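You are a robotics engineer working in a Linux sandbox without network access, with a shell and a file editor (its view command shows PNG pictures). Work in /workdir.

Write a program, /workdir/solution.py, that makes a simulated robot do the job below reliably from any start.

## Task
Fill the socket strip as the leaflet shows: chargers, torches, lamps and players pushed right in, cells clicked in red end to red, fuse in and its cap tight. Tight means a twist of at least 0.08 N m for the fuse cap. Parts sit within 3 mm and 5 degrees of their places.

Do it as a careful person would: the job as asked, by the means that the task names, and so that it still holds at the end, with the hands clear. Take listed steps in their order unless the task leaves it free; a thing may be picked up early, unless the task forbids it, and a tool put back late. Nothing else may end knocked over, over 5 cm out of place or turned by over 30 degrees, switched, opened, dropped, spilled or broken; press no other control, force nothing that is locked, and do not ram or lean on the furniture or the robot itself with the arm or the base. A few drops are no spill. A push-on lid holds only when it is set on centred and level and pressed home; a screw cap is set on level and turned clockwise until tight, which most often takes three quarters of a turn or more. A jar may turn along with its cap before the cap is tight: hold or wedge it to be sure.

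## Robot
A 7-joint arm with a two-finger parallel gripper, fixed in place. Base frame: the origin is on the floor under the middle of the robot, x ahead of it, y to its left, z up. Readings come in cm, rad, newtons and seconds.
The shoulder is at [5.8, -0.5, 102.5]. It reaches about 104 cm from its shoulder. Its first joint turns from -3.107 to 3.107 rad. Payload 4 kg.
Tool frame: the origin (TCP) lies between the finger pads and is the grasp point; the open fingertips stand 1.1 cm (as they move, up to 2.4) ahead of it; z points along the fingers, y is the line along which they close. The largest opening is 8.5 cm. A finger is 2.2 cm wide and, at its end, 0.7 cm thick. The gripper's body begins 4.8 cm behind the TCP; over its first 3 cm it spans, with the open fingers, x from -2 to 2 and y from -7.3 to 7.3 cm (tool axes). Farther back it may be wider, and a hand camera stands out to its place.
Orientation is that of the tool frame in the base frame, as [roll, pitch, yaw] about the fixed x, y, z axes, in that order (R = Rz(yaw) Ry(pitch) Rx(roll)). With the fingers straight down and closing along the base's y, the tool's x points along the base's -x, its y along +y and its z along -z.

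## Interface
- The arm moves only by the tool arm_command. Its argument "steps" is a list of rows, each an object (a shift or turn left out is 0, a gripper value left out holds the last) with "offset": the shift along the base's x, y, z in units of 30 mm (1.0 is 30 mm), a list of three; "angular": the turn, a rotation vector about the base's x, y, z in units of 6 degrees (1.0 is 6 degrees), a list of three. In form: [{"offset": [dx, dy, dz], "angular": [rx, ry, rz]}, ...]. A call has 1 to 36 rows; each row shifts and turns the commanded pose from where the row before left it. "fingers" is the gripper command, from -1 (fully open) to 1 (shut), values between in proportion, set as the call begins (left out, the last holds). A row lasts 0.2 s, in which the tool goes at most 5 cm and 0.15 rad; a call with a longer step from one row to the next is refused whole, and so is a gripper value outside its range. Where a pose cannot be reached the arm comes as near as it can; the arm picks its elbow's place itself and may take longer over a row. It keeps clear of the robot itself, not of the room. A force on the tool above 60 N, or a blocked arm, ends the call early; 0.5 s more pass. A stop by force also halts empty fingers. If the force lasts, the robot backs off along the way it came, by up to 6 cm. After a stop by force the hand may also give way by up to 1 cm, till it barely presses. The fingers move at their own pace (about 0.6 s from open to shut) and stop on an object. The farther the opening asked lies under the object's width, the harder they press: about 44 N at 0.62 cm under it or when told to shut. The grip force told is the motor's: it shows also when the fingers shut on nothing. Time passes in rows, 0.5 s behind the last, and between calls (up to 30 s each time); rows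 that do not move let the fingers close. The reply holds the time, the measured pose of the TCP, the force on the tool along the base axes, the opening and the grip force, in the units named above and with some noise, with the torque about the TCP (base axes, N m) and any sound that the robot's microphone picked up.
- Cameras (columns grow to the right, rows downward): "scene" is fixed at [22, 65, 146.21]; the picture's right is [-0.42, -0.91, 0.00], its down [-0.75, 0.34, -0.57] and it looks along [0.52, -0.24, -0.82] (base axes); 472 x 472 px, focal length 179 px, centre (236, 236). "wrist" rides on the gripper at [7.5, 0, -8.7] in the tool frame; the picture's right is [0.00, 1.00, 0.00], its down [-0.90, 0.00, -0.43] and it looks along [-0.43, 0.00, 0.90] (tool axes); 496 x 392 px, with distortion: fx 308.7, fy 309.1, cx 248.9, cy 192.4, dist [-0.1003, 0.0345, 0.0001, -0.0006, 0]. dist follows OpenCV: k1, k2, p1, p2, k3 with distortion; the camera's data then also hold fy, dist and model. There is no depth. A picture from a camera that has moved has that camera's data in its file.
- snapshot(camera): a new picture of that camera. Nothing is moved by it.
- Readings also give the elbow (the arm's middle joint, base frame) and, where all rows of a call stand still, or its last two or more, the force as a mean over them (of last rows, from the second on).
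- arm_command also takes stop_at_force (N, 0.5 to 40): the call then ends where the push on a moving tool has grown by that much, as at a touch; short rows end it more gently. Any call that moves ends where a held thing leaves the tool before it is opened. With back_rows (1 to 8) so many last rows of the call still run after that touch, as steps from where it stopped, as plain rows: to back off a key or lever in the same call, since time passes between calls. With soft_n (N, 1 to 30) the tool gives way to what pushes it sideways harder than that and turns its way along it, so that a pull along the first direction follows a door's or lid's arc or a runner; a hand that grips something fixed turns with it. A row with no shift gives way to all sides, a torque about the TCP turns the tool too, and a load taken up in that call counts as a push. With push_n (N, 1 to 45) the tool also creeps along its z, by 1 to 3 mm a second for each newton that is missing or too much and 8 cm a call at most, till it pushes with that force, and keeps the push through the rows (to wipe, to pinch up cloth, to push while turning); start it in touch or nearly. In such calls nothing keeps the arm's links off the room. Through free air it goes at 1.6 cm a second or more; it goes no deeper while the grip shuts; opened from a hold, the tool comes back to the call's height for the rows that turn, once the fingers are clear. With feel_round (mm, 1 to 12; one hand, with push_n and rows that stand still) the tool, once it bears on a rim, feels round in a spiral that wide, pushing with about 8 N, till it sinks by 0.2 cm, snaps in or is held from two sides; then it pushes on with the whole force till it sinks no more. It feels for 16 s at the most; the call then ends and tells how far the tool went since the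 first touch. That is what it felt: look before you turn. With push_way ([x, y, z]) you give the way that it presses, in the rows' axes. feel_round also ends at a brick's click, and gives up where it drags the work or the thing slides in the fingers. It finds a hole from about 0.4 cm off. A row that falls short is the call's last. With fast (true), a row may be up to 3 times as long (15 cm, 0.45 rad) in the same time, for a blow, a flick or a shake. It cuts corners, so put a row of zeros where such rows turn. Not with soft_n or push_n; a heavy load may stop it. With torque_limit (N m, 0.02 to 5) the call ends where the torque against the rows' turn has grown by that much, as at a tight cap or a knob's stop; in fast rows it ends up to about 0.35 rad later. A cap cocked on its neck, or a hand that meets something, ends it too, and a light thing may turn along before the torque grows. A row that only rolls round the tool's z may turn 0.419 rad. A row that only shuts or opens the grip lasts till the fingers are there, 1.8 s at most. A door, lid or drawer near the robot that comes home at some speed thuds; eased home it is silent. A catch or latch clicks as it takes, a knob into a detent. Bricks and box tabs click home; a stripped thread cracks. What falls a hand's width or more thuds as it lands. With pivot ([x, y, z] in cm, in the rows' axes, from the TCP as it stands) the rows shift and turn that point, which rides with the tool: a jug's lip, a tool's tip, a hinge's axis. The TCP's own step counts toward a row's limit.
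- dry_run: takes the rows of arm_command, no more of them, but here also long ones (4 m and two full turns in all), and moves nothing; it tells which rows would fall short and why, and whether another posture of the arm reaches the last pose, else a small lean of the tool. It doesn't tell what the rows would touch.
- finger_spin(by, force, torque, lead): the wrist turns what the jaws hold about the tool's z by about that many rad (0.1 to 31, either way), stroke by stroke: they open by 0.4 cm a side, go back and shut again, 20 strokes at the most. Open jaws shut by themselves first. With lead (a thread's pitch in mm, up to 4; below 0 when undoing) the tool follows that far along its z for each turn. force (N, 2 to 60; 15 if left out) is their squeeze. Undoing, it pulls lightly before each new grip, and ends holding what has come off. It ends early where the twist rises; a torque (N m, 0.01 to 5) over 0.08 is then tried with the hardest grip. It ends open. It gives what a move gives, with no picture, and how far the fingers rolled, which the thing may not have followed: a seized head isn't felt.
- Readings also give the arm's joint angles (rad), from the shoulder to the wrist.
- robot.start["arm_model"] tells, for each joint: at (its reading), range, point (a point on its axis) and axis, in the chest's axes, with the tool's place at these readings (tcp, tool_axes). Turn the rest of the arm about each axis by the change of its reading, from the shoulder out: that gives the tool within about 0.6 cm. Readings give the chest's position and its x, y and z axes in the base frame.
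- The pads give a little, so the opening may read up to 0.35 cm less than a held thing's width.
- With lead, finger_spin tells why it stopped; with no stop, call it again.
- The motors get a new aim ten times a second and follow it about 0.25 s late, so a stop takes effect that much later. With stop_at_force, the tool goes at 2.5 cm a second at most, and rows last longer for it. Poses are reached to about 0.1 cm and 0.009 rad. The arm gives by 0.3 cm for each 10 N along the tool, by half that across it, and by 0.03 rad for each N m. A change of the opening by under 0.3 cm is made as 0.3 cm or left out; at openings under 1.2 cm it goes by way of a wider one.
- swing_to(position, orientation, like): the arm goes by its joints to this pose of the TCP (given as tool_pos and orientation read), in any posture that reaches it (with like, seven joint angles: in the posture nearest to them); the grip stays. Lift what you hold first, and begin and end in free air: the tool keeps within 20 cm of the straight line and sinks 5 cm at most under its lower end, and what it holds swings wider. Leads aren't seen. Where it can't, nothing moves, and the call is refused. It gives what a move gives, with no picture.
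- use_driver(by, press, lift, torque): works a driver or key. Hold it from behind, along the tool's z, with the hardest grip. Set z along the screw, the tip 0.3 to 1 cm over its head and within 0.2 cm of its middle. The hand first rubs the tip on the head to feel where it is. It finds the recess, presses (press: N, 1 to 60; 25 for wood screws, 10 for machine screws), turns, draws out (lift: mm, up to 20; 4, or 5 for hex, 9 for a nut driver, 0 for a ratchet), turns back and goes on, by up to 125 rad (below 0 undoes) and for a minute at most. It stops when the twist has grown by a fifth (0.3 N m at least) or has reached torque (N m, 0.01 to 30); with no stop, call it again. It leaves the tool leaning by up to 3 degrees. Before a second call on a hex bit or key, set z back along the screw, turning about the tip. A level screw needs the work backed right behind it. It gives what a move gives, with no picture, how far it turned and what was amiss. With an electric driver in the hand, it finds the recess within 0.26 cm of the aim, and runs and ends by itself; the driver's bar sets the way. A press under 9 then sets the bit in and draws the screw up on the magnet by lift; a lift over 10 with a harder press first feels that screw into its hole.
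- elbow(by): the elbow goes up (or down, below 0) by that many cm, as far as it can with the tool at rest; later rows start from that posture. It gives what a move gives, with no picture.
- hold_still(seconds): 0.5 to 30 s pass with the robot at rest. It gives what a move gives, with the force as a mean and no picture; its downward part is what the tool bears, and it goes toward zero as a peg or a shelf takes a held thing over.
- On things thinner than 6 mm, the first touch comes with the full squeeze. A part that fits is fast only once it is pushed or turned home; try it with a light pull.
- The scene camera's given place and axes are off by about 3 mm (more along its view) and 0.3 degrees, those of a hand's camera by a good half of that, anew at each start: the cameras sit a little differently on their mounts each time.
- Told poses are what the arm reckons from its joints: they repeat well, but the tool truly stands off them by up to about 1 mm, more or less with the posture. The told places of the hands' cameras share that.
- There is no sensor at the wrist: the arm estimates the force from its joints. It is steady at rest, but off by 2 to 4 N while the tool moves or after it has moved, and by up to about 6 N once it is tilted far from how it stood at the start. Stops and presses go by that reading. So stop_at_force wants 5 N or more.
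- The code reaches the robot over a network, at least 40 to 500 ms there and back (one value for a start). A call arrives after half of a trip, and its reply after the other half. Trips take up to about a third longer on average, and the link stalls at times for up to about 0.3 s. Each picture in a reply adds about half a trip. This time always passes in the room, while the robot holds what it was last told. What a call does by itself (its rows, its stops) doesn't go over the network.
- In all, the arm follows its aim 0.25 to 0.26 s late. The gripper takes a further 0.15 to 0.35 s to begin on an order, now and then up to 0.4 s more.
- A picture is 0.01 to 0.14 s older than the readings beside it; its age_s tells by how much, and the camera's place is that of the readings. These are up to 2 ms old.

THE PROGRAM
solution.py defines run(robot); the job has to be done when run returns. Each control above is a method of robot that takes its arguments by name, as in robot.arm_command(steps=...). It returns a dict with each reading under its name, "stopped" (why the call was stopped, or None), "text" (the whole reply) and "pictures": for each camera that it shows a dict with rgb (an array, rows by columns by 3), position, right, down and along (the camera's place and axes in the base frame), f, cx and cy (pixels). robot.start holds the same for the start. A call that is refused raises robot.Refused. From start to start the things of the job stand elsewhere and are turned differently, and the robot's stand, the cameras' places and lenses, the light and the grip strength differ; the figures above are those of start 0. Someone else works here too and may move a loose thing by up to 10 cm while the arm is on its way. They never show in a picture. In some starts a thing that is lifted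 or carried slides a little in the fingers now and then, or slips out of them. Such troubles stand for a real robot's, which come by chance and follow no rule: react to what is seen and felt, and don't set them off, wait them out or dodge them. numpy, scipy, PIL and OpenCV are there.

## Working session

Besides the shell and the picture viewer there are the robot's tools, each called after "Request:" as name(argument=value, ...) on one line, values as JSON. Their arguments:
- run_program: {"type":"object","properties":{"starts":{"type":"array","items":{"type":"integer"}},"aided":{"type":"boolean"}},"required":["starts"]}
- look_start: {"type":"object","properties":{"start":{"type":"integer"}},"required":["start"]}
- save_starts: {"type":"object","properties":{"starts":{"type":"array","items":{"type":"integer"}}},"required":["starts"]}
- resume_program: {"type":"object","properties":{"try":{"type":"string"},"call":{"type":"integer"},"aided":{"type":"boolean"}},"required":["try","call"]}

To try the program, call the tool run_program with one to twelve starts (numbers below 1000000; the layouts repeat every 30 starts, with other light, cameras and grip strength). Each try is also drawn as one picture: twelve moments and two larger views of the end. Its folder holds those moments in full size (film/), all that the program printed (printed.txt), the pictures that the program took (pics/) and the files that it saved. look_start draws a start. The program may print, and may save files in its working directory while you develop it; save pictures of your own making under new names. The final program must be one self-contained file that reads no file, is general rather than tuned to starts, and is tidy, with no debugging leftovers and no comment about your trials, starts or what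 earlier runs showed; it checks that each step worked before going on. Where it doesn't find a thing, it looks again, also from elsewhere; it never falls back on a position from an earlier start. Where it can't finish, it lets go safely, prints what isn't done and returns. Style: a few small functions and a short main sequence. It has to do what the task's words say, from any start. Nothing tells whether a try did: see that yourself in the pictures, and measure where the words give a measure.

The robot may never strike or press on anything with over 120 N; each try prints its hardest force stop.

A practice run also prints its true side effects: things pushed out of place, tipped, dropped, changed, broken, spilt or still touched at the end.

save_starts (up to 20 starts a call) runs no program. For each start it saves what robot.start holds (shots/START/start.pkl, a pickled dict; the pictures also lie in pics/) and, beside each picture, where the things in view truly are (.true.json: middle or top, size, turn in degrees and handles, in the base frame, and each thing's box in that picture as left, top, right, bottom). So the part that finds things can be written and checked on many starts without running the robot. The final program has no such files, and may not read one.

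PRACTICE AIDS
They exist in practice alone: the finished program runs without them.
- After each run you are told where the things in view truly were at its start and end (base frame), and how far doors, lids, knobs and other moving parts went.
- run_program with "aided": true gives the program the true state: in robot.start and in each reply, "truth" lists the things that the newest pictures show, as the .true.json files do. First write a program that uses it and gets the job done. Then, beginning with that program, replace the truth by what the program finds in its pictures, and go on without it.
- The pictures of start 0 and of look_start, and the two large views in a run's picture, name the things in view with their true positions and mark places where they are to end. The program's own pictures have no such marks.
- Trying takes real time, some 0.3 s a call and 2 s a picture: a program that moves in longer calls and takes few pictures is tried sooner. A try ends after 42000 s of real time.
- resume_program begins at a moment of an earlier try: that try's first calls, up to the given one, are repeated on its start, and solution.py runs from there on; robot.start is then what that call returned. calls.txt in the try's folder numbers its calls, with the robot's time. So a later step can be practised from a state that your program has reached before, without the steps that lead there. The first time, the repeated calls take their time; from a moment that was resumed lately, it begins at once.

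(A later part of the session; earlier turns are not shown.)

Request:
run_program(starts=[0,1,3,4,5,7], aided=true)

```text
start 0: the program ran to its end; ended at 1024 s after 606 calls; force stops 0; side effects: none; picture: runs/027_start0/film.png
truly, at the start (base frame, cm): fuse middle [55.9, 25.5, 75.1], turned -45.0 degrees; black usb charger middle [44.7, 48.7, 76.7], turned -45.0 degrees; red usb torch middle [29.0, 52.3, 77.1], turned -45.0 degrees; green usb lamp middle [18.4, 62.9, 77.7], turned -45.0 degrees; teal cell charger middle [64.0, 33.7, 76.7], turned -16.0 degrees; rechargeable cell middle [46.9, 37.7, 74.9], turned -45.0 degrees; rechargeable cell middle [43.6, 34.5, 74.9], turned 135.0 degrees; white usb charger middle [30.0, 63.4, 76.7], turned -45.0 degrees; blue usb player middle [32.5, 48.8, 76.9], turned -45.0 degrees; yellow usb torch middle [24.0, 62.2, 73.8], turned -44.0 degrees; purple cell charger middle [37.2, 56.1, 76.9], turned -45.0 degrees; rechargeable cell middle [52.7, 31.6, 74.9], turned 135.0 degrees; rechargeable cell middle [49.8, 28.6, 74.9], turned -45.0 degrees; grey usb charger middle [52.0, 41.3, 76.7], turned -45.0 degrees; pink usb player middle [36.0, 45.3, 76.9], turned -45.0 degrees; orange usb lamp middle [25.4, 55.9, 77.7], turned -45.0 degrees
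truly, at the end (base frame, cm): black usb charger middle [41.9, 64.9, 77.7], turned -45.0 degrees; red usb torch middle [41.0, 66.0, 83.2], turned -45.0 degrees; green usb lamp middle [42.9, 63.9, 83.8], turned -45.0 degrees; teal cell charger middle [47.6, 59.2, 77.9], turned -45.0 degrees; rechargeable cell middle [48.7, 60.2, 80.5], turned -45.0 degrees; rechargeable cell middle [46.6, 58.1, 80.6], turned -45.0 degrees; white usb charger middle [53.5, 53.3, 77.7], turned -45.0 degrees; blue usb player middle [52.5, 54.3, 83.0], turned -45.0 degrees; yellow usb torch middle [54.7, 52.4, 83.2], turned -45.0 degrees; purple cell charger middle [59.2, 47.5, 77.9], turned -45.0 degrees; rechargeable cell middle [60.3, 48.6, 80.5], turned -45.0 degrees; rechargeable cell middle [58.2, 46.5, 80.5], turned -45.0 degrees; grey usb charger middle [65.1, 41.7, 77.7], turned -45.0 degrees; pink usb player middle [64.1, 42.7, 83.0], turned -45.0 degrees; fuse cap middle [35.5, 71.2, 78.1], turned -114.0 degrees; leaflet middle [59.9, 78.1, 86.3], turned -26.0 degrees
All parts are in.

start 1: the program ran to its end; ended at 2176 s after 1027 calls; force stops 0; side effects: none; picture: runs/027_start1/film.png
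truly, at the start (base frame, cm): fuse middle [62.9, 11.3, 75.1], turned -45.0 degrees; black usb charger middle [51.7, 34.5, 76.7], turned -45.0 degrees; red usb torch middle [36.0, 38.2, 77.1], turned -45.0 degrees; green usb lamp middle [25.4, 48.8, 77.7], turned -45.0 degrees; teal cell charger middle [66.4, 19.9, 76.9], turned -45.0 degrees; rechargeable cell middle [53.9, 23.5, 74.9], turned -45.0 degrees; rechargeable cell middle [50.7, 20.3, 74.9], turned 135.0 degrees; white usb charger middle [37.0, 49.2, 76.7], turned -45.0 degrees; blue usb player middle [39.6, 34.7, 76.9], turned -45.0 degrees; yellow usb torch middle [23.7, 44.7, 73.8], turned 117.0 degrees; purple cell charger middle [44.3, 41.9, 76.9], turned -45.0 degrees; rechargeable cell middle [59.8, 17.4, 74.9], turned 135.0 degrees; rechargeable cell middle [56.8, 14.4, 74.9], turned -45.0 degrees; grey usb charger middle [59.1, 27.2, 76.7], turned -45.0 degrees; pink usb player middle [43.1, 31.1, 76.9], turned -45.0 degrees; orange usb lamp middle [32.5, 41.7, 77.7], turned -45.0 degrees
truly, at the end (base frame, cm): black usb charger middle [49.0, 50.7, 77.7], turned -45.0 degrees; red usb torch middle [48.0, 51.7, 83.2], turned -46.0 degrees; green usb lamp middle [50.1, 49.7, 83.8], turned -45.0 degrees; teal cell charger middle [54.7, 45.0, 77.9], turned -45.0 degrees; rechargeable cell middle [56.2, 25.6, 76.0], turned -128.0 degrees; white usb charger middle [60.6, 39.1, 77.7], turned -45.0 degrees; blue usb player middle [59.6, 40.1, 83.0], turned -45.0 degrees; yellow usb torch middle [61.6, 38.1, 83.2], turned 136.0 degrees; purple cell charger middle [66.3, 33.4, 77.9], turned -45.0 degrees; rechargeable cell middle [53.7, 44.0, 80.6], turned -45.0 degrees; grey usb charger middle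 [72.2, 27.5, 77.7], turned -45.0 degrees; pink usb player middle [71.2, 28.5, 83.0], turned -45.0 degrees; orange usb lamp middle [73.2, 26.5, 83.8], turned -45.0 degrees; fuse cap middle [42.6, 57.1, 78.1], turned 138.0 degrees; leaflet middle [71.9, 55.7, 86.3], turned -54.0 degrees
Not done: cell 4.

start 3: the program ran to its end; ended at 1807 s after 906 calls; force stops 0; side effects: none; picture: runs/027_start3/film.png
truly, at the start (base frame, cm): black usb charger middle [48.2, 38.0, 76.7], turned -45.0 degrees; red usb torch middle [32.5, 41.7, 77.1], turned -45.0 degrees; green usb lamp middle [21.9, 52.3, 77.7], turned -45.0 degrees; teal cell charger middle [62.9, 23.4, 76.9], turned -45.0 degrees; rechargeable cell middle [50.4, 27.1, 74.9], turned -45.0 degrees; rechargeable cell middle [47.2, 23.9, 74.9], turned 135.0 degrees; white usb charger middle [32.6, 61.4, 75.6], turned -165.0 degrees; blue usb player middle [36.1, 38.2, 76.9], turned -45.0 degrees; yellow usb torch middle [26.5, 39.4, 73.8], turned 130.0 degrees; purple cell charger middle [40.8, 45.5, 76.9], turned -45.0 degrees; rechargeable cell middle [56.3, 21.0, 74.9], turned 135.0 degrees; rechargeable cell middle [53.3, 17.9, 74.9], turned -45.0 degrees; grey usb charger middle [55.6, 30.7, 76.7], turned -45.0 degrees; pink usb player middle [39.6, 34.6, 76.9], turned -45.0 degrees; orange usb lamp middle [29.0, 45.3, 77.7], turned -45.0 degrees; fuse cap middle [60.4, 9.5, 74.9], turned -166.0 degrees
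truly, at the end (base frame, cm): black usb charger middle [45.5, 54.2, 77.7], turned -45.0 degrees; red usb torch middle [44.5, 55.2, 83.2], turned -45.0 degrees; green usb lamp middle [46.5, 53.2, 83.8], turned -45.0 degrees; teal cell charger middle [51.2, 48.5, 77.9], turned -45.0 degrees; rechargeable cell middle [52.3, 49.6, 80.5], turned -45.0 degrees; rechargeable cell middle [50.2, 47.5, 80.6], turned -45.0 degrees; white usb charger middle [57.1, 42.6, 77.7], turned -45.0 degrees; blue usb player middle [56.1, 43.6, 83.0], turned -45.0 degrees; yellow usb torch middle [58.1, 41.7, 83.2], turned -45.0 degrees; purple cell charger middle [62.8, 36.9, 77.9], turned -45.0 degrees; rechargeable cell middle [63.9, 38.0, 80.5], turned -45.0 degrees; rechargeable cell middle [61.8, 35.9, 80.5], turned -45.0 degrees; grey usb charger middle [68.7, 31.0, 77.7], turned -45.0 degrees; pink usb player middle [67.7, 32.0, 83.0], turned -45.0 degrees; orange usb lamp middle [69.6, 30.1, 83.8], turned -45.0 degrees; fuse cap middle [39.1, 60.6, 78.1], turned -73.0 degrees
All parts are in.

start 4: the program ran to its end; ended at 1417 s after 768 calls; force stops 0; side effects: none; picture: runs/027_start4/film.png
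truly, at the start (base frame, cm): black usb charger middle [57.7, -6.5, 76.7], turned 4.0 degrees; red usb torch middle [40.9, 3.1, 73.6], turned -154.0 degrees; green usb lamp middle [47.5, 16.5, 77.7], turned -90.0 degrees; teal cell charger middle [56.0, -32.9, 76.9], turned -90.0 degrees; rechargeable cell middle [49.8, -21.5, 74.9], turned -90.0 degrees; rechargeable cell middle [45.3, -22.4, 74.9], turned 92.0 degrees; white usb charger middle [59.2, 19.2, 75.4], turned 166.0 degrees; blue usb player middle [47.5, -3.5, 76.9], turned -90.0 degrees; yellow usb torch middle [51.1, 12.0, 73.8], turned -84.0 degrees; purple cell charger middle [57.8, 1.6, 76.9], turned 25.0 degrees; rechargeable cell middle [49.6, -30.0, 74.9], turned 90.0 degrees; rechargeable cell middle [45.4, -30.0, 74.9], turned -90.0 degrees; grey usb charger middle [56.0, -22.6, 76.7], turned -90.0 degrees; pink usb player middle [47.5, -8.5, 76.9], turned -90.0 degrees; orange usb lamp middle [47.5, 6.5, 77.7], turned -90.0 degrees; fuse cap middle [52.5, -43.9, 74.5], turned 174.0 degrees
truly, at the end (base frame, cm): black usb charger middle [65.5, 1.2, 77.7], turned -90.0 degrees; red usb torch middle [65.5, 2.6, 83.2], turned -91.0 degrees; green usb lamp middle [65.5, -0.3, 83.8], turned 90.0 degrees; teal cell charger middle [65.5, -6.9, 77.9], turned -90.0 degrees; rechargeable cell middle [67.0, -23.3, 80.5], turned -90.0 degrees; rechargeable cell middle [64.0, -23.3, 80.9], turned -90.0 degrees; white usb charger middle [65.5, -15.2, 77.7], turned -90.0 degrees; blue usb player middle [65.5, -13.8, 83.0], turned -90.0 degrees; yellow usb torch middle [65.5, -16.6, 83.2], turned -90.0 degrees; purple cell charger middle [65.5, -23.3, 77.9], turned -90.0 degrees; rechargeable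 cell middle [67.1, -6.9, 80.6], turned -90.0 degrees; rechargeable cell middle [64.1, -6.9, 80.6], turned -90.0 degrees; grey usb charger middle [65.5, -31.6, 77.7], turned -90.0 degrees; pink usb player middle [65.5, -30.2, 83.0], turned -90.0 degrees; orange usb lamp middle [65.5, -33.0, 83.8], turned 90.0 degrees; fuse cap middle [65.5, 10.2, 78.1], turned -117.0 degrees
All parts are in.

start 5: the program ran to its end; ended at 1277 s after 669 calls; force stops 0; side effects: none; picture: runs/027_start5/film.png
truly, at the start (base frame, cm): fuse middle [59.4, 7.8, 75.1], turned -45.0 degrees; black usb charger middle [48.2, 31.0, 76.7], turned -45.0 degrees; red usb torch middle [29.5, 32.4, 73.8], turned -42.0 degrees; green usb lamp middle [21.9, 45.3, 77.7], turned -45.0 degrees; teal cell charger middle [65.5, 16.6, 76.9], turned 45.0 degrees; rechargeable cell middle [50.4, 20.0, 74.9], turned -45.0 degrees; rechargeable cell middle [47.2, 16.8, 74.9], turned 135.0 degrees; white usb charger middle [24.6, 50.8, 75.6], turned -163.0 degrees; blue usb player middle [36.1, 31.1, 76.9], turned -45.0 degrees; yellow usb torch middle [20.2, 40.2, 74.5], turned -135.0 degrees; purple cell charger middle [40.8, 38.4, 76.9], turned -45.0 degrees; rechargeable cell middle [56.3, 13.9, 74.9], turned 135.0 degrees; rechargeable cell middle [53.3, 10.9, 74.9], turned -45.0 degrees; grey usb charger middle [55.6, 23.6, 76.7], turned -45.0 degrees; pink usb player middle [39.6, 27.6, 76.9], turned -45.0 degrees; orange usb lamp middle [29.0, 38.2, 77.7], turned -45.0 degrees
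truly, at the end (base frame, cm): black usb charger middle [45.4, 47.2, 77.7], turned -45.0 degrees; red usb torch middle [44.5, 48.2, 83.2], turned -45.0 degrees; green usb lamp middle [46.6, 46.1, 83.8], turned -45.0 degrees; teal cell charger middle [51.2, 41.5, 77.9], turned -45.0 degrees; rechargeable cell middle [50.1, 40.4, 80.5], turned -45.0 degrees; white usb charger middle [57.1, 35.6, 77.7], turned -45.0 degrees; blue usb player middle [56.1, 36.6, 83.0], turned -45.0 degrees; yellow usb torch middle [58.1, 34.6, 83.2], turned -45.0 degrees; purple cell charger middle [62.8, 29.9, 77.9], turned -45.0 degrees; rechargeable cell middle [61.7, 28.8, 80.5], turned -45.0 degrees; grey usb charger middle [68.7, 24.0, 77.7], turned -45.0 degrees; pink usb player middle [67.7, 25.0, 83.0], turned -44.0 degrees; orange usb lamp middle [69.8, 23.0, 83.8], turned 135.0 degrees; leaflet middle [66.0, 51.1, 86.3], turned -48.0 degrees
All parts are in.

start 7: the program ran to its end; ended at 1591 s after 822 calls; force stops 0; side effects: none; picture: runs/027_start7/film.png
truly, at the start (base frame, cm): fuse middle [55.9, 4.3, 75.1], turned -45.0 degrees; black usb charger middle [46.3, 25.3, 76.7], turned 168.0 degrees; red usb torch middle [26.1, 28.4, 73.8], turned 139.0 degrees; green usb lamp middle [18.4, 41.7, 77.7], turned -45.0 degrees; teal cell charger middle [59.3, 12.8, 76.9], turned -45.0 degrees; rechargeable cell middle [46.9, 16.5, 74.9], turned -45.0 degrees; rechargeable cell middle [43.6, 13.3, 74.9], turned 135.0 degrees; white usb charger middle [31.6, 43.3, 76.7], turned 27.0 degrees; blue usb player middle [32.5, 27.6, 76.9], turned -45.0 degrees; yellow usb torch middle [17.1, 33.5, 73.6], turned -113.0 degrees; purple cell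 charger middle [37.3, 34.9, 76.9], turned -45.0 degrees; rechargeable cell middle [52.7, 10.4, 74.9], turned 135.0 degrees; rechargeable cell middle [49.8, 7.4, 74.9], turned -45.0 degrees; grey usb charger middle [52.0, 20.1, 76.7], turned -45.0 degrees; pink usb player middle [36.1, 24.1, 76.9], turned -45.0 degrees; orange usb lamp middle [25.4, 34.7, 77.7], turned -45.0 degrees
truly, at the end (base frame, cm): black usb charger middle [41.9, 43.6, 77.7], turned -45.0 degrees; red usb torch middle [41.0, 44.7, 83.2], turned -45.0 degrees; green usb lamp middle [42.9, 42.7, 83.8], turned -45.0 degrees; teal cell charger middle [47.7, 37.9, 77.9], turned -45.0 degrees; rechargeable cell middle [60.3, 27.4, 80.5], turned -45.0 degrees; rechargeable cell middle [46.7, 36.9, 80.6], turned -45.0 degrees; white usb charger middle [53.5, 32.1, 77.7], turned -45.0 degrees; blue usb player middle [52.5, 33.1, 83.0], turned -45.0 degrees; yellow usb torch middle [54.5, 31.1, 83.2], turned -45.0 degrees; purple cell charger middle [59.2, 26.3, 77.9], turned -45.0 degrees; rechargeable cell middle [58.2, 25.3, 80.5], turned -45.0 degrees; grey usb charger middle [65.1, 20.5, 77.7], turned -45.0 degrees; pink usb player middle [64.1, 21.5, 83.0], turned -45.0 degrees; orange usb lamp middle [66.1, 19.6, 83.8], turned -45.0 degrees; leaflet middle [62.2, 48.2, 86.3], turned -52.0 degrees
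All parts are in.
```

```bash
cd /workdir; for s in 0 1 3 4 5 7; do echo "--- $s"; grep -E "PRINT|END|MAKE|SLID" runs/027_start$s/log.txt | cut -c1-170; done
```

```text
--- 0
1024 PRINT All parts are in.
1024 END cpu 72 setbacks {}
--- 1
 771 PRINT cell 4: the arm was stopped on its way (stopped in row 16: the held thing left the tool; the commanded pose is now the measured one)
 771 PRINT cell 4: it slipped out of the fingers
 835 PRINT cell 4: the fingers closed to 0.0 cm, not 1.4 cm
 894 PRINT cell 4: it has been moved
1012 PRINT cell 4: the fingers closed to 0.0 cm, not 1.4 cm
1094 PRINT cell 4: the fingers closed to 0.0 cm, not 1.4 cm
1146 PRINT cell 4: it has been moved
1214 PRINT cell 4: the fingers closed to 0.0 cm, not 1.4 cm
1282 PRINT cell 4: the fingers closed to 0.0 cm, not 1.4 cm
1353 PRINT cell 4: the fingers closed to 0.0 cm, not 1.4 cm
1417 PRINT cell 4: the fingers closed to 0.0 cm, not 1.4 cm
1538 PRINT cell 4: the fingers closed to 0.0 cm, not 1.4 cm
1615 PRINT cell 4: the fingers closed to 0.0 cm, not 1.4 cm
1679 PRINT cell 4: the fingers closed to 0.0 cm, not 1.4 cm
1742 PRINT cell 4: it has been moved
2176 PRINT Not done: cell 4.
2176 END cpu 213 setbacks {'cell 4': 14}
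--- 3
 449   hold 0.27 best 0.35 at 2.0 SLID w 6.81 at [-10.22   0.08   5.66] tilt 1 err [-0.35 -0.02  1.76] true tilt 0 view 44
 451 PRINT purple charger: the arm was stopped on its way (stopped in row 1: the held thing left the tool; the commanded pose is now the measured one)
 451 PRINT purple charger: it slipped out of the fingers
 658   hold 0.25 best 0.62 at 2.0 SLID w 4.81 at [9.92 0.26 5.61] tilt 1 err [-0.07  0.12  0.01] true tilt 0 view 72
 799 PRINT cell 2: the arm was stopped on its way (stopped in row 1: the held thing left the tool; the commanded pose is now the measured one)
 799 PRINT cell 2: it slipped out of the fingers
1461 PRINT yellow torch: it did not go down into its place
1565 PRINT yellow torch: it did not go down into its place
1610 PRINT yellow torch: it did not go down into its place
1806 PRINT All parts are in.
1806 END cpu 109 setbacks {'purple charger': 1, 'cell 2': 1, 'yellow torch': 2}
--- 4
 128 PRINT fuse: it did not go down into its place
 799 PRINT cell 4: it did not click in
 818 PRINT cell 4: it did not click in
 966 PRINT red torch: the arm was stopped on its way (stopped in row 4: the held thing left the tool; the commanded pose is now the measured one)
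 966 PRINT red torch: it slipped out of the fingers
1417 PRINT All parts are in.
1417 END cpu 89 setbacks {'red torch': 1}
--- 5
 402 PRINT purple charger: the fingers met something on their way down
1277 PRINT All parts are in.
1277 END cpu 94 setbacks {'purple charger': 1}
--- 7
 677 PRINT cell 4: the arm was stopped on its way (stopped in row 5: the held thing left the tool; the commanded pose is now the measured one)
 677 PRINT cell 4: it slipped out of the fingers
 742 PRINT cell 4: the fingers met something on their way down
 806 PRINT cell 4: the fingers closed to 1.81 cm, not 1.4 cm
 869 PRINT cell 4: the fingers closed to 1.83 cm, not 1.4 cm
 932 PRINT cell 4: the fingers closed to 1.81 cm, not 1.4 cm
 979   MAKE ROOM
1026 PRINT cell 4: the fingers closed to 1.72 cm, not 1.4 cm
1266 PRINT red torch: it did not click in
1591 PRINT All parts are in.
1591 END cpu 136 setbacks {'cell 4': 7}
```

```bash
cd /workdir && cat src/e_plan.py; cat src/bb_kinds.py; cat dev/sec.py
```

```text
# ---------------------------------------------------------------- planning

GAP, ASKEW, EXTRA_MOVE, STROKE = 0.35, 8, 7, 6
FURNITURE = pile(pile(np.zeros(MAP_SIZE, np.float32), STANDS, np.eye(4)), STRIP, np.eye(4))
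KEEP_OUT = np.float32(np.maximum(2 * (MAP_Y - LEAFLET_Y), 1.9 * (MAP_X > NEIGHBOURS_X)))
HAND = np.float32(np.vstack([WRIST.surface(2.0)] + [fingers(width).surface(1.3) for width in (0.6, 4.5, OPEN)]))
HAND_HULL = HAND[ConvexHull(HAND).vertices]
VIEW_TURNS = np.array([spun(Z, yaw) @ spun(X, roll) @ spun(Y, pitch) @ DOWN for yaw, roll, pitch
                       in product(range(0, 360, 15), range(-40, 41, 10), range(-40, 41, 10))])
SHUT, SHOVES = -2 * GAP, VIEW_TURNS.reshape(24, -1, 4, 4)[::3].reshape(-1, 4, 4) @ pose(-Z * finger_reach(0))
SHOVES[:, 2, 3] += abs(SHOVES[:, 2, :2]) @ [1.1, 0.7] - 0.15


@lru_cache(maxsize=None)
def hand_points(width):
    """Points on the fingers as they close on a part of this width, and on the rest of the hand."""
    shut, apart = fingers(width), fingers(width + 2 * GAP)
    ends, base = np.vstack([shut.surface(0.6), apart.surface(0.45)]), finger_reach(width) - 3.6
    rest = apart.surface(1.0)
    return np.float32(ends[ends[:, 2] > base]), np.float32(np.vstack([rest[rest[:, 2] < base], WRIST.surface(1.6)]))


def room(tools, points, *maps):
    """For each height map and each pose of the tool: how far the points that it carries stay over the map."""
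    rows = [np.zeros((len(maps), 0))]
    for first in range(0, len(tools), 200):
        carried = apply(np.float32(tools[first:first + 200]), points)
        cells = np.ravel_multi_index(map_cells(carried), MAP_SIZE)
        rows.append([(carried[..., 2] - heights.take(cells)).min(1) for heights in maps])
    return np.hstack(rows)


def way_out(tool):
    """The direction nearest to straight up in which the fingers can leave a part."""
    return unit(Z - tool[:3, 1] * tool[2, 1])


def hover(tool, way, points, heights):
    """The first pose from the tool's along the way at which the points are well clear."""
    poses = pose(np.outer(np.arange(2, 22, 0.5), way)) @ tool
    return poses[np.argmax(room(poses, points, padded(heights, 1.3))[0] > 0)]


def wall_room(tools):
    return tools[:, 0, 3] + (tools[:, 0, :3] @ HAND_HULL.T).min(1) - WALL_X


def posture_costs(arm, tools):
    """Infinite out of reach, at the wall, or where the wrist would flip; rising near those limits."""
    (joints, slack), (_, roll) = arm.link.postures(arm.bench @ tools), arm.link.roll(arm.bench @ tools)
    sideways, bend, spin = joints[:, 4:].T
    costs = 8 * (0.25 - slack).clip(0) + (spin / 1.8) ** 2 + 0.5 * sideways ** 2 + 10 * (0.45 - bend).clip(0)
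    wrist_free = (abs(sideways) < 2) & (bend > 0.22) & (abs(spin) < 2.8) & (abs(spin - roll * DEG) < 3)
    return np.where((slack > 0.02) & wrist_free & (wall_room(tools) > 0), costs, np.inf)


class Cramped(Setback):
    """The hand has no room to take a part."""


class Planner:
    """Weighs the ways of taking a part and putting it down among the obstacles; a bold one makes do with less room."""

    def __init__(self, arm, kind, heights, bold=False):
        self.arm, self.kind, self.heights, self.leniency = arm, kind, heights, 7 * bold
        self.maps = [padded(heights, margin) for margin in ((0, 0.2, 0.3, 1.3) if bold else (0.08, 0.25, 0.5, 1.3))]

    def costs(self, tools, widths, lean):
        """The cost of each pose of the hand round a part; infinite where it leans too far, is out of reach or collides."""
        leans, slants = np.degrees(np.arccos(-tools[:, 2, 2].clip(-1, 1))), np.degrees(np.arcsin(abs(tools[:, 2, 1]).clip(0, 1)))
        costs = np.where((leans < lean + self.leniency) & (slants < 33 + self.leniency), 5 * (leans / lean) ** 2 + (slants / 15) ** 2, np.inf)
        i = np.flatnonzero(costs < np.inf)
        costs[i] += np.maximum(posture_costs(self.arm, tools[i]), posture_costs(self.arm, raised(tools[i], 7)))
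        for width in np.unique(widths):
            for points, maps, penalties in zip(hand_points(width), (self.maps[:3], self.maps[2:]), ((np.inf, 3, 1), (np.inf, 1.5))):
                i = np.flatnonzero((costs < np.inf) & (widths == width))
                costs[i] += np.where(room(tools[i], points, *maps).T < 0, penalties, 0).sum(1)
        return costs

    def holds(self, at, grasps, widths, final):
        """The tool's poses and their costs, by twin and by grasp, for the part at a pose."""
        tools = raised(at, final * self.kind.drop) @ self.kind.twins[:, None] @ grasps
        costs = self.costs(tools.reshape(-1, 4, 4), np.tile(widths, len(tools)), self.kind.lean if final else 63)
        costs = costs.reshape(tools.shape[:2])
        if final and self.kind is KINDS["cap"]:
            costs = np.max([np.roll(costs, step, 0) for step in range(STROKE + 1)], 0)
        return tools, costs

    def free_seats(self):
        loose = padded(np.float32(self.heights > FURNITURE), 0.6) - 0.6
        points = np.float32(self.kind.shape.surface(0.7))
        return [seat for seat in self.kind.seats if not loose[map_cells(apply(seat, points))].any()]

    def table_places(self, rests):
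        """Poses on the bare table, at the spots that are farthest from everything else."""
        bare = (self.heights == 0) & (MAP_Y > TABLE_FRONT + 0.5) & (MAP_X > WALL_X + 2)
        space = cv2.distanceTransform(np.uint8(bare), cv2.DIST_L2, 5) * MAP_STEP
        left, places, shape = space * (MAP_Y < 10), [], self.kind.shape
        for _ in range(10):
            x, y = MAP_X.flat[left.argmax()], MAP_Y.flat[left.argmax()]
            left[np.hypot(MAP_X - x, MAP_Y - y) < 5] = 0
            for yaw, rest in product(range(0, 360, 45), rests):
                at = pose([x, y, 0]) @ spun(Z, yaw) @ pose(-apply(rest, shape.middle) * [1, 1, 0]) @ rest
                if space[map_cells(apply(at, shape.surface(0.7)))].min() > 1.0:
                    places.append(at)
        return places

    def way_station(self, at, in_hand, width):
        """Where to put a held part down for a new grasp: in a seat, on the table, or at last just as it is held."""
        as_held = raised(at, -apply(at, self.kind.shape.corners)[:, 2].min())
        for places in (self.free_seats(), self.table_places(self.kind.lying), self.table_places([as_held])):
            costs = [self.holds(place, inverse(in_hand)[None], [width], False)[1].min() for place in places]
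            if min(costs, default=np.inf) < np.inf:
                return places[np.argmin(costs)]
        raise Setback("there is no room to put it down")

    def takings(self, at):
        """For each grasp: the tool's pose, the part's pose in the hand, and the cost. In a cramped place the hand may
        come a little askew; the fingers then straighten the part as they close."""
        grasps, widths, _ = self.kind.grasps
        stances = nudged(at, self.kind.shape.middle, np.outer([0, -ASKEW, ASKEW], [0, 0, 0, 0, 0, DEG]))
        tools, costs = map(np.concatenate, zip(*(self.holds(stance, grasps, widths, False) for stance in stances)))
        costs[len(self.kind.twins):] += 5
        best, each = costs.argmin(0), np.arange(len(grasps))
        return tools[best, each], inverse(tools[best, each]) @ stances[best // len(self.kind.twins)], costs[best, each]

    def first_move(self, at, goal, whim):
        """The grasp (the tool's pose, the part's pose in the hand, its width) and where to put the part: at its goal or,
        if no one grasp serves for that, at a place on the way."""
        (grasps, widths, own), (tools, in_hands, taking) = self.kind.grasps, self.takings(at)
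        own = own + whim(len(own))
        onward, places = self.holds(goal, grasps, widths, True)[1].min(0), np.tile(goal, (len(own), 1, 1))
        taking = taking + own
        for layer, stages in enumerate((self.free_seats, lambda: self.table_places(self.kind.lying))):
            if (taking + onward).min() < taking.min() + EXTRA_MOVE * (layer + 1.5) or taking.min() == np.inf:
                break
            stages = [(stage, self.holds(stage, grasps, widths, False)[1].min(0)) for stage in stages()]
            for _ in range(layer + 1):
                for stage, costs, rest in [(stage, costs, (costs + own + onward).min()) for stage, costs in stages]:
                    total = costs + rest + EXTRA_MOVE + whim(1)
                    places[total < onward], onward = stage, np.minimum(total, onward)
        best = (taking + onward).argmin()
        if taking[best] + onward[best] == np.inf:
            raise Cramped("there is no way to take it")
        return (tools[best], in_hands[best], widths[best]), places[best]

    def can_take(self, at):
        return self.takings(at)[2].min() < np.inf

    def shove(self, at, whim):
        """The first and last pose of the shut fingers in a stroke that slides the part, best to where it can be taken."""
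        shape, options = self.kind.shape, []
        body, middle = np.float32(apply(at, shape.surface(0.3))), apply(at, shape.middle)
        beside = Planner(self.arm, self.kind, pile(self.heights.copy(), shape, at), bold=True)
        alone, ground = Planner(self.arm, self.kind, self.heights, bold=True), cv2.erode(self.heights, np.ones((5, 5)))
        for way in spun(Z, np.arange(0, 360, 45))[:, :3, 0]:
            gaps = np.array(list(product((1.3, 2.2), np.arange(-0.9, 1, 0.3))))
            tips = middle + ((body - middle) @ way).min() * way + gaps @ [-way, np.cross(Z, way)]
            starts = (pose(tips)[:, None] @ SHOVES).reshape(-1, 4, 4)
            costs = beside.costs(starts, np.full(len(starts), SHUT), 50) + np.repeat(abs(gaps).sum(1) * 2, len(SHOVES))
            for length in range(2, 36, 2):
                starts, costs, slide = starts[costs < np.inf], costs[costs < np.inf], pose(way * length)
                if not len(starts) or room(slide[None], body, ground)[0, 0] < -0.2 or middle[1] + way[1] * length < TABLE_FRONT + 2:
                    break
                costs = np.maximum(costs, alone.costs(slide @ starts, np.full(len(starts), SHUT), 50))
                start, free = starts[costs.argmin()], costs.min() < np.inf and self.can_take(slide @ at)
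                options.append((costs.min() + length / 3 + 25 * (not free) + whim(1)[0], start, pose(way * (length + 1)) @ start))
                if free:
                    break
        cost, *stroke = min(options, key=lambda option: option[0], default=[np.inf])
        if cost == np.inf:
            raise Setback("there is no way to get at it")
        return stroke


def vantage(arm, points, distance, wanted, heights, screens, other):
    """The tool's pose from which the camera sees the points best: about as far off and as turned as wanted, and not
    along the same line as the other view."""
    target, shares = points.mean(0), np.array([1, 1.2, 1.45])
    tools = pose(target) @ VIEW_TURNS @ pose(-apply(CAMERA, np.outer(shares * distance, Z)))[:, None]
    costs = ((swing_angle(tools, wanted) / 25) ** 2 + 6 * (shares[:, None] - 1)).ravel()
    tools = tools.reshape(-1, 4, 4)
    eyes = (tools @ CAMERA)[:, :3, 3]
    costs += posture_costs(arm, tools)
    if other is not None:
        costs += ((35 - angle(eyes - target, other.pose[:3, 3] - target)).clip(0) / 8) ** 2
    i = np.argsort(costs)[:500]
    hidden = 1 - in_sight(points, eyes[i, None], screens).mean(1)
    costs = np.where(room(tools[i], HAND, padded(heights, 1.8))[0] > 0, costs[i] + 12 * hidden, np.inf)
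    if costs.min() == np.inf:
        raise Setback("there is no place to look from")
    return tools[i[costs.argmin()]]


def glide(arm, goal):
    """Poses from the tool's to the goal, both included. The hand turns the way that its wrist allows, and it leans
    less on the way if the wrist would else come straight."""
    ends = np.array([arm.aim, goal])
    yaws = heading(ends)
    leans = turn_vector((ends @ inverse(spun(Z, yaws) @ DOWN))[:, :3, :3])
    yaws[1] = yaws[0] + np.diff(arm.link.roll(arm.bench @ ends)).sum()
    twist = np.ptp(yaws) * DEG + np.linalg.norm(leans[1] - leans[0])
    count = int(max(np.linalg.norm((goal - arm.aim)[:3, 3]) / 2, twist / 0.11)) + 2
    for righting in (0, 0.5, 1):
        tilts = np.linspace(*leans, count) * (1 - righting * np.sin(np.linspace(0, np.pi, count)))[:, None]
        path = pose(np.linspace(*ends[:, :3, 3], count), turn(tilts)) @ spun(Z, np.linspace(*yaws, count)) @ DOWN
        sideways, bend = arm.link.postures(arm.bench @ path)[0][:, 4:6].T
        if abs(sideways).max() < 2.2 and bend.min() > min(0.4, *bend[[0, -1]] - 0.05):
            break
    return path


def ridge(needs):
    """The lowest profile over the needs and their neighbours that rises once and falls once."""
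    needs = maximum_filter1d(needs.clip(0), 3)
    return np.minimum(np.maximum.accumulate(needs), np.maximum.accumulate(needs[::-1])[::-1])


def route(arm, goal, points, heights):
    """Poses that lead the tool to the goal: off the wall, within reach, and no higher than clears everything."""
    path, clear = glide(arm, goal), padded(heights, 1.25)
    for _ in range(3):
        path[:, 0, 3] += ridge(-wall_room(path))
        path = arm.within_reach(path)
        path[:, 2, 3] += ridge(-room(path, points, clear)[0])
    return np.concatenate([between(a, b, 2.6) for a, b in zip([arm.aim, *path], [*path, goal]) if not np.allclose(a, b)] + [[goal]])


SAME, FLIPPED, ROUND = spun(Z, [0]), spun(Z, [0, 180]), spun(Z, np.arange(0, 360, 15))
UPRIGHT, OVERTURNED, ON_X, ON_Y = np.eye(4), spun(X, 180), spun(Y, 90), spun(X, 90)
ACROSS_X, ACROSS_Y, LENGTHWISE = spun(Z, 90), np.eye(4), spun(X, 90)


class Kind:
    """A sort of part.

    twins: the turns that leave it alike. rests: the ways that it may be found. lying: the ways that it may be put
    on the table. seats: where the stands hold it. pinches: (closing direction, height on the part, how far the
    fingertips reach past that, how far the pads may be off to the side, cost). lean: how far the hand may lean
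    when it puts the part in. push: the force that clicks it in, if any. entry: within this height of its goal it
    is surely in its hole. drop: how far it may fall into its goal.
    """

    def __init__(self, shape, colour, twins, rests, lying, seats, pinches, lean, push=0, entry=0.45, drop=0):
        self.shape, self.colour, self.twins, self.pinches = shape, colour, twins, pinches
        self.lean, self.push, self.entry, self.drop = lean, push, entry, drop
        self.rests, self.lying = (np.array([raised(p, -apply(p, shape.corners)[:, 2].min()) for p in ways])
                                  for ways in (rests, lying))
        self.seats = np.reshape(seats, (-1, 4, 4))
        body = next(points for own, points in shape.solids if own == colour)
        self.anchor, self.size = (body.min(0) + body.max(0)) / 2, np.median(np.ptp(body, axis=0))

    @cached_property
    def grasps(self):
        """The tool's poses in the part's frame, the part's width between the pads, and the costs."""
        points, rows = self.shape.surface(0.3), []
        turns = (spun(Y, np.arange(0, 360, 10))[:, None] @ FLIPPED).reshape(-1, 4, 4)
        for (closing, height, bite, slide, cost), deep, aside in product(self.pinches, (1, 0.55, 0.2), (0, -1, 1)):
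            for tips in raised(closing, height) @ turns @ pose([aside * slide, 0, deep * bite]):
                x, y, z = apply(inverse(tips), points).T
                firm, width = (round(2 * abs(y[(abs(x) < 1.1 + rim) & (z < rim)]).max(initial=0), 1) for rim in (-0.15, 0.15))
                if width < min(firm + 0.12, 7.7) and z[abs(x) < 2.6].min() > -4.2 - finger_reach(width):
                    rows.append((tips @ pose(-Z * finger_reach(width)), width, cost + 3 * (1 - deep) + 0.7 * abs(aside)))
        return [np.array(column) for column in zip(*rows)]

    def is_seat(self, place):
        return any(np.allclose(place, seat) for seat in self.seats)

    def levelled(self, at):
        """The same pose; a round part is turned about its axis so that its y lies level."""
        if self.twins is not ROUND:
            return at
        axis = at[:3, 2]
        side = unit(np.cross(Z if abs(axis[2]) < 0.98 else -X, axis))
        return pose(at[:3, 3], np.column_stack([np.cross(side, axis), side, axis]))


def charger_kind(colour):
    sides, middle = [ON_X, ON_Y, inverse(ON_X), inverse(ON_Y)], 1.8 if colour in PORTS else 1.5
    rails = [pose([x, 0, RAIL_TOP]) @ spun(Z, yaw) @ pose([-0.17, 0, 0])
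             for x in np.arange(-20, 21, 5) for yaw in (0, 90, 180, 270)]
    pinches = [(ACROSS_Y, middle, 1.0, 1.0, 0), (ACROSS_X, middle, 1.0, 1.0, 0.5)]
    return Kind(SHAPES[colour], colour, SAME, [UPRIGHT] * 3 + [OVERTURNED] + sides, sides, rails, pinches, 25, 48, 1.6)


def gadget_kind(colour):
    shape = SHAPES[colour]
    top, slots = shape.corners[:, 2].max(), [pose([x, SHELF_Y, RACK_TOP]) for x in SLOT_X]
    pinches = [(ACROSS_Y, 3.3, 1.0, 0.65, 0), (ACROSS_Y, top - 1.0, 1.0, 0.65, 1.5), (ACROSS_X, 3.3, 1.0, 0.65, 1.5),
               (ACROSS_X, top - 0.8, 1.0, 0.65, 3), (LENGTHWISE, (top - PLUG) / 2, 0.8, 0.4, 4), (ACROSS_Y, 1.0, 1.0, 0.65, 5)]
    return Kind(shape, colour, FLIPPED, [UPRIGHT, ON_X, ON_X, ON_Y], [ON_X, ON_Y], slots, pinches, 52, 42)


KINDS = {colour: charger_kind(colour) for colour in CHARGER_ORDER}
KINDS |= {colour: gadget_kind(colour) for pair in PORTS.values() for colour in pair}
KINDS["cell"] = Kind(CELL, "red", ROUND, [ON_X], [ON_X],
                     [pose([x, y, 1.87]) @ way for x, y in CRADLES for way in (ON_X, inverse(ON_X))],
                     [(ACROSS_Y, 0, 0.36, 0.3, 0), (LENGTHWISE, 0, 0.5, 0.3, 6)], 25, 35, 0.9)
KINDS["cap"] = Kind(CAP, "black", ROUND, [UPRIGHT, OVERTURNED, ON_X, ON_X], [UPRIGHT, ON_X, OVERTURNED], [],
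                    [(ACROSS_Y, 1.3, 0.7, 0.5, 0)], 25, entry=0.75)
KINDS["fuse"] = Kind(FUSE, "brown", ROUND, [UPRIGHT, ON_X], [ON_X], [pose([CUP_X, SHELF_Y, 0.8])],
                     [(ACROSS_Y, 2.0, 0.45, 0.75, 0), (ACROSS_Y, 2.0, 0.2, 1.0, 3), (ACROSS_Y, 0.5, 0.2, 0.75, 4),
                      (LENGTHWISE, 1.25, 0.2, 0.75, 6)], 52, drop=0.55)
import sys,re
# sec.py RUN name [maxlines] [skip regex]: the log sections of one part
L=open(f'/workdir/runs/{sys.argv[1]}/log.txt').read().splitlines(); on=False; out=[]
skip=sys.argv[4] if len(sys.argv)>4 else 'lag'
for l in L:
    if '== FIT' in l: on=sys.argv[2] in l
    if on and not re.search(skip,l) and not ('  find' in l and sys.argv[2] not in l):
        l=re.sub(r"stopped in row (\d+): the force on the tool changed.*?ask\S*","TOUCH",l); l=re.sub(r"stopped in row \d+: it sank and bears again.*?sides;","SANK",l)
        out.append(re.sub(r' +',' ',l.replace('arm_command','').replace('true tilt','tt'))[:170])
a,_,b=(sys.argv[3] if len(sys.argv)>3 else '60').rpartition(':')
print('\n'.join(out[int(a or 0):int(b)]))
```

```bash
cd /workdir && python dev/sec.py 027_start1 "cell 4" 70 "lag|lower|glimpse" ; cat dev/pv.py; cat dev/hist.py
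```

```text
 744 == FIT cell 4 #338 view 76
 752 find cell 4 0.88 at [ 9.39 -10.8 1.83] tilt 90 err [ 0.03 0.03 -0.07] tt 8 views [77, 78]
 752 plan [ 9.39 -10.8 4.08] lean 0 slant 0 yaw -0 w 1.4 askew 0 -> goal 0.3s
 757 in_view 0.62 cell 4 at [ 9.39 -10.8 1.83] tilt 90 err [ 0.03 0.03 -0.07] tt 8 view 79
 766 hold 0.49 best 0.49 at -0.1 w 1.4 at [ 9.33 -10.84 3.86] tilt 90 err [ 0.11 -0. -0.04] tt 8 view 80
 766 #351 z 9.54 F [-0.8, -0.9, 0.2] Tz 0.0 w 0.0 stopped in row 16: the held thing left the tool; the commanded pose is 
 771 PRINT cell 4: the arm was stopped on its way (stopped in row 16: the held thing left the tool; the commanded pose is now the measured one)
 771 PRINT cell 4: it slipped out of the fingers
 776 == FIT cell 4 #354 view 80
 776 == SURVEY #354
 822 find cell 4 0.73 at [11.11 11.45 8.71] tilt 89 err [-0.04 0.44 1.21] tt 9 views [89, 90]
 822 plan [10.67 11.45 11.05] lean 11 slant -0 yaw 179 w 1.4 askew 0 -> goal 0.2s
 827 in_view 0.33 cell 4 at [11.11 11.45 8.71] tilt 89 err [-0.04 0.44 1.21] tt 9 view 91
 835 PRINT cell 4: the fingers closed to 0.0 cm, not 1.4 cm
 841 == FIT cell 4 #384 view 91
 841 == SURVEY #384
 885 find cell 4 0.55 at [11.07 11.18 8.83] tilt 89 err [-0.09 0.17 1.33] tt 9 views [100, 101]
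 885 plan [11.05 10.59 11. ] lean 15 slant 15 yaw -180 w 1.4 askew 0 -> goal 0.2s
 894 in_view 0.30 cell 4 at [11.07 11.18 8.83] tilt 89 err [-0.09 0.17 1.33] tt 9 view 102
 894 PRINT cell 4: it has been moved
 898 == FIT cell 4 #411 view 102
 898 == SURVEY #411
 943 find cell 4 0.69 at [-4.51 8.47 8.72] tilt 90 err [0.74 0.41 1.12] tt 9 views [111, 112]
 951 find cell 4 0.33 views [113, 114]
 951 == SURVEY #436
 995 find cell 4 0.59 at [11.27 11.62 8.55] tilt 85 err [0.11 0.6 1.05] tt 9 views [123, 124]
 995 plan [10.94 11.65 10.93] lean 15 slant 0 yaw -5 w 1.4 askew 0 -> goal 0.1s
1001 #458 elbow z 13.39 F [-1.0, -1.5, -0.4] Tz -0.1 w 8.53 {'out of reach, approached as far as the arm can': 'row 1'}
1004 in_view 0.39 cell 4 at [11.27 11.62 8.55] tilt 85 err [0.11 0.6 1.05] tt 9 view 125
1012 PRINT cell 4: the fingers closed to 0.0 cm, not 1.4 cm
1017 == FIT cell 4 #467 view 125
1017 == SURVEY #467
1064 find cell 4 0.66 at [-4.91 11.33 8.76] tilt 90 err [0.34 0.3 1.16] tt 9 views [134, 135]
1073 find cell 4 0.62 at [-5.33 11.19 8.83] tilt 90 err [-0.08 0.16 1.23] tt 9 views [136, 137]
1073 plan [-5.34 11.19 11.08] lean 0 slant 0 yaw -0 w 1.4 askew 0 -> goal 0.2s
1082 #496 elbow z 13.62 F [-0.6, -0.7, -0.8] Tz -0.03 w 8.53 {'out of reach, approached as far as the arm can': 'row 1'}
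1085 in_view 0.44 cell 4 at [-5.33 11.19 8.83] tilt 90 err [-0.08 0.16 1.23] tt 9 view 138
1094 PRINT cell 4: the fingers closed to 0.0 cm, not 1.4 cm
1099 == FIT cell 4 #505 view 138
1099 == SURVEY #505
1141 find cell 4 0.68 at [11.06 11.31 8.78] tilt 89 err [-0.1 0.3 1.28] tt 9 views [147, 148]
1141 plan [11.01 10.69 11.08] lean 15 slant 15 yaw 179 w 1.4 askew 0 -> goal 0.2s
1146 in_view 0.26 cell 4 at [11.06 11.31 8.78] tilt 89 err [-0.1 0.3 1.28] tt 9 view 149
1146 PRINT cell 4: it has been moved
1151 == FIT cell 4 #530 view 149
1151 == SURVEY #530
1198 find cell 4 0.70 at [-5.47 11.39 8.75] tilt 89 err [-0.22 0.35 1.14] tt 9 views [158, 159]
1198 plan [-5.51 11.39 11.12] lean 1 slant 0 yaw -1 w 1.4 askew 0 -> goal 0.2s
1206 in_view 0.32 cell 4 at [-5.47 11.39 8.75] tilt 89 err [-0.22 0.35 1.14] tt 9 view 160
1214 PRINT cell 4: the fingers closed to 0.0 cm, not 1.4 cm
1220 == FIT cell 4 #562 view 160
1220 == SURVEY #562
1265 find cell 4 0.62 at [-5.4 11.18 8.82] tilt 90 err [-0.15 0.15 1.22] tt 9 views [169, 170]
1265 plan [-5.41 11.18 11.07] lean 0 slant 0 yaw -0 w 1.4 askew 0 -> goal 0.2s
1274 in_view 0.48 cell 4 at [-5.4 11.18 8.82] tilt 90 err [-0.15 0.15 1.22] tt 9 view 171
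1282 PRINT cell 4: the fingers closed to 0.0 cm, not 1.4 cm
1287 == FIT cell 4 #593 view 171
1287 == SURVEY #593
1330 find cell 4 0.65 at [-3.95 11.47 8.7 ] tilt 89 err [1.29 0.44 1.1 ] tt 9 views [180, 181]
1340 find cell 4 0.61 at [-5.16 11.48 8.69] tilt 90 err [0.08 0.45 1.09] tt 9 views [182, 183]
1340 plan [-5.17 11.48 10.94] lean 0 slant 0 yaw 0 w 1.4 askew 0 -> goal 0.2s
1345 in_view 0.32 cell 4 at [-5.16 11.48 8.69] tilt 90 err [0.08 0.45 1.09] tt 9 view 184
1353 PRINT cell 4: the fingers closed to 0.0 cm, not 1.4 cm
1358 == FIT cell 4 #626 view 184
1358 == SURVEY #626
1404 find cell 4 0.57 at [-5.32 10.95 8.87] tilt 90 err [-0.08 -0.08 1.27] tt 9 views [193, 194]
1404 plan [-5.03 10.96 11.25] lean 0 slant 0 yaw -178 w 1.4 askew 0 -> goal 0.2s
1409 in_view 0.51 cell 4 at [-5.32 10.95 8.87] tilt 90 err [-0.08 -0.08 1.27] tt 9 view 195
1417 PRINT cell 4: the fingers closed to 0.0 cm, not 1.4 cm
1422 == FIT cell 4 #656 view 195
# pv.py RUN "views" part [half] : crops round a part with its believed outline (pose taken from the NEXT view's meta with +1)
exec(open('/workdir/dev/lib.py').read())
run,ns,name=sys.argv[1],eval(sys.argv[2]),sys.argv[3]; M=meta(run); half=int(sys.argv[4]) if len(sys.argv)>4 else 90; ims=[]
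for n in ns:
    v=view_of(run,n,M); m=M[n]; p=parts_of(M[min(max(ns)+1,len(M)-1)] if len(sys.argv)>5 else m)[name]
    at=m['tool']@m['in_hand'] if m['held']==name else p.pose
    im=draw(v,[(p.kind.shape,at)],2,apply(at,p.kind.shape.middle),half); cv2.putText(im,str(n),(3,14),0,.5,(0,255,0)); ims.append(im)
mont(ims,4,'pics/a.png')
import pickle,sys,numpy as np
np.set_printoptions(precision=1,suppress=True)
M=pickle.load(open(sys.argv[1]+'/meta.pkl','rb')); B=np.linalg.inv(M[-1]['bench']); last={}
for i,m in enumerate(M):
    for t in m['truth'] or []:
        if sys.argv[2] in t['name']:
            c=(B@[*t['centre'],1])[:3]
            if t['name'] not in last or np.abs(c-last[t['name']]).max()>.15: print('view',i,'call',m['call'],t['name'],c,t['tilt'],t['yaw'],'tool',m['tool'][:3,3])
            last[t['name']]=c
```

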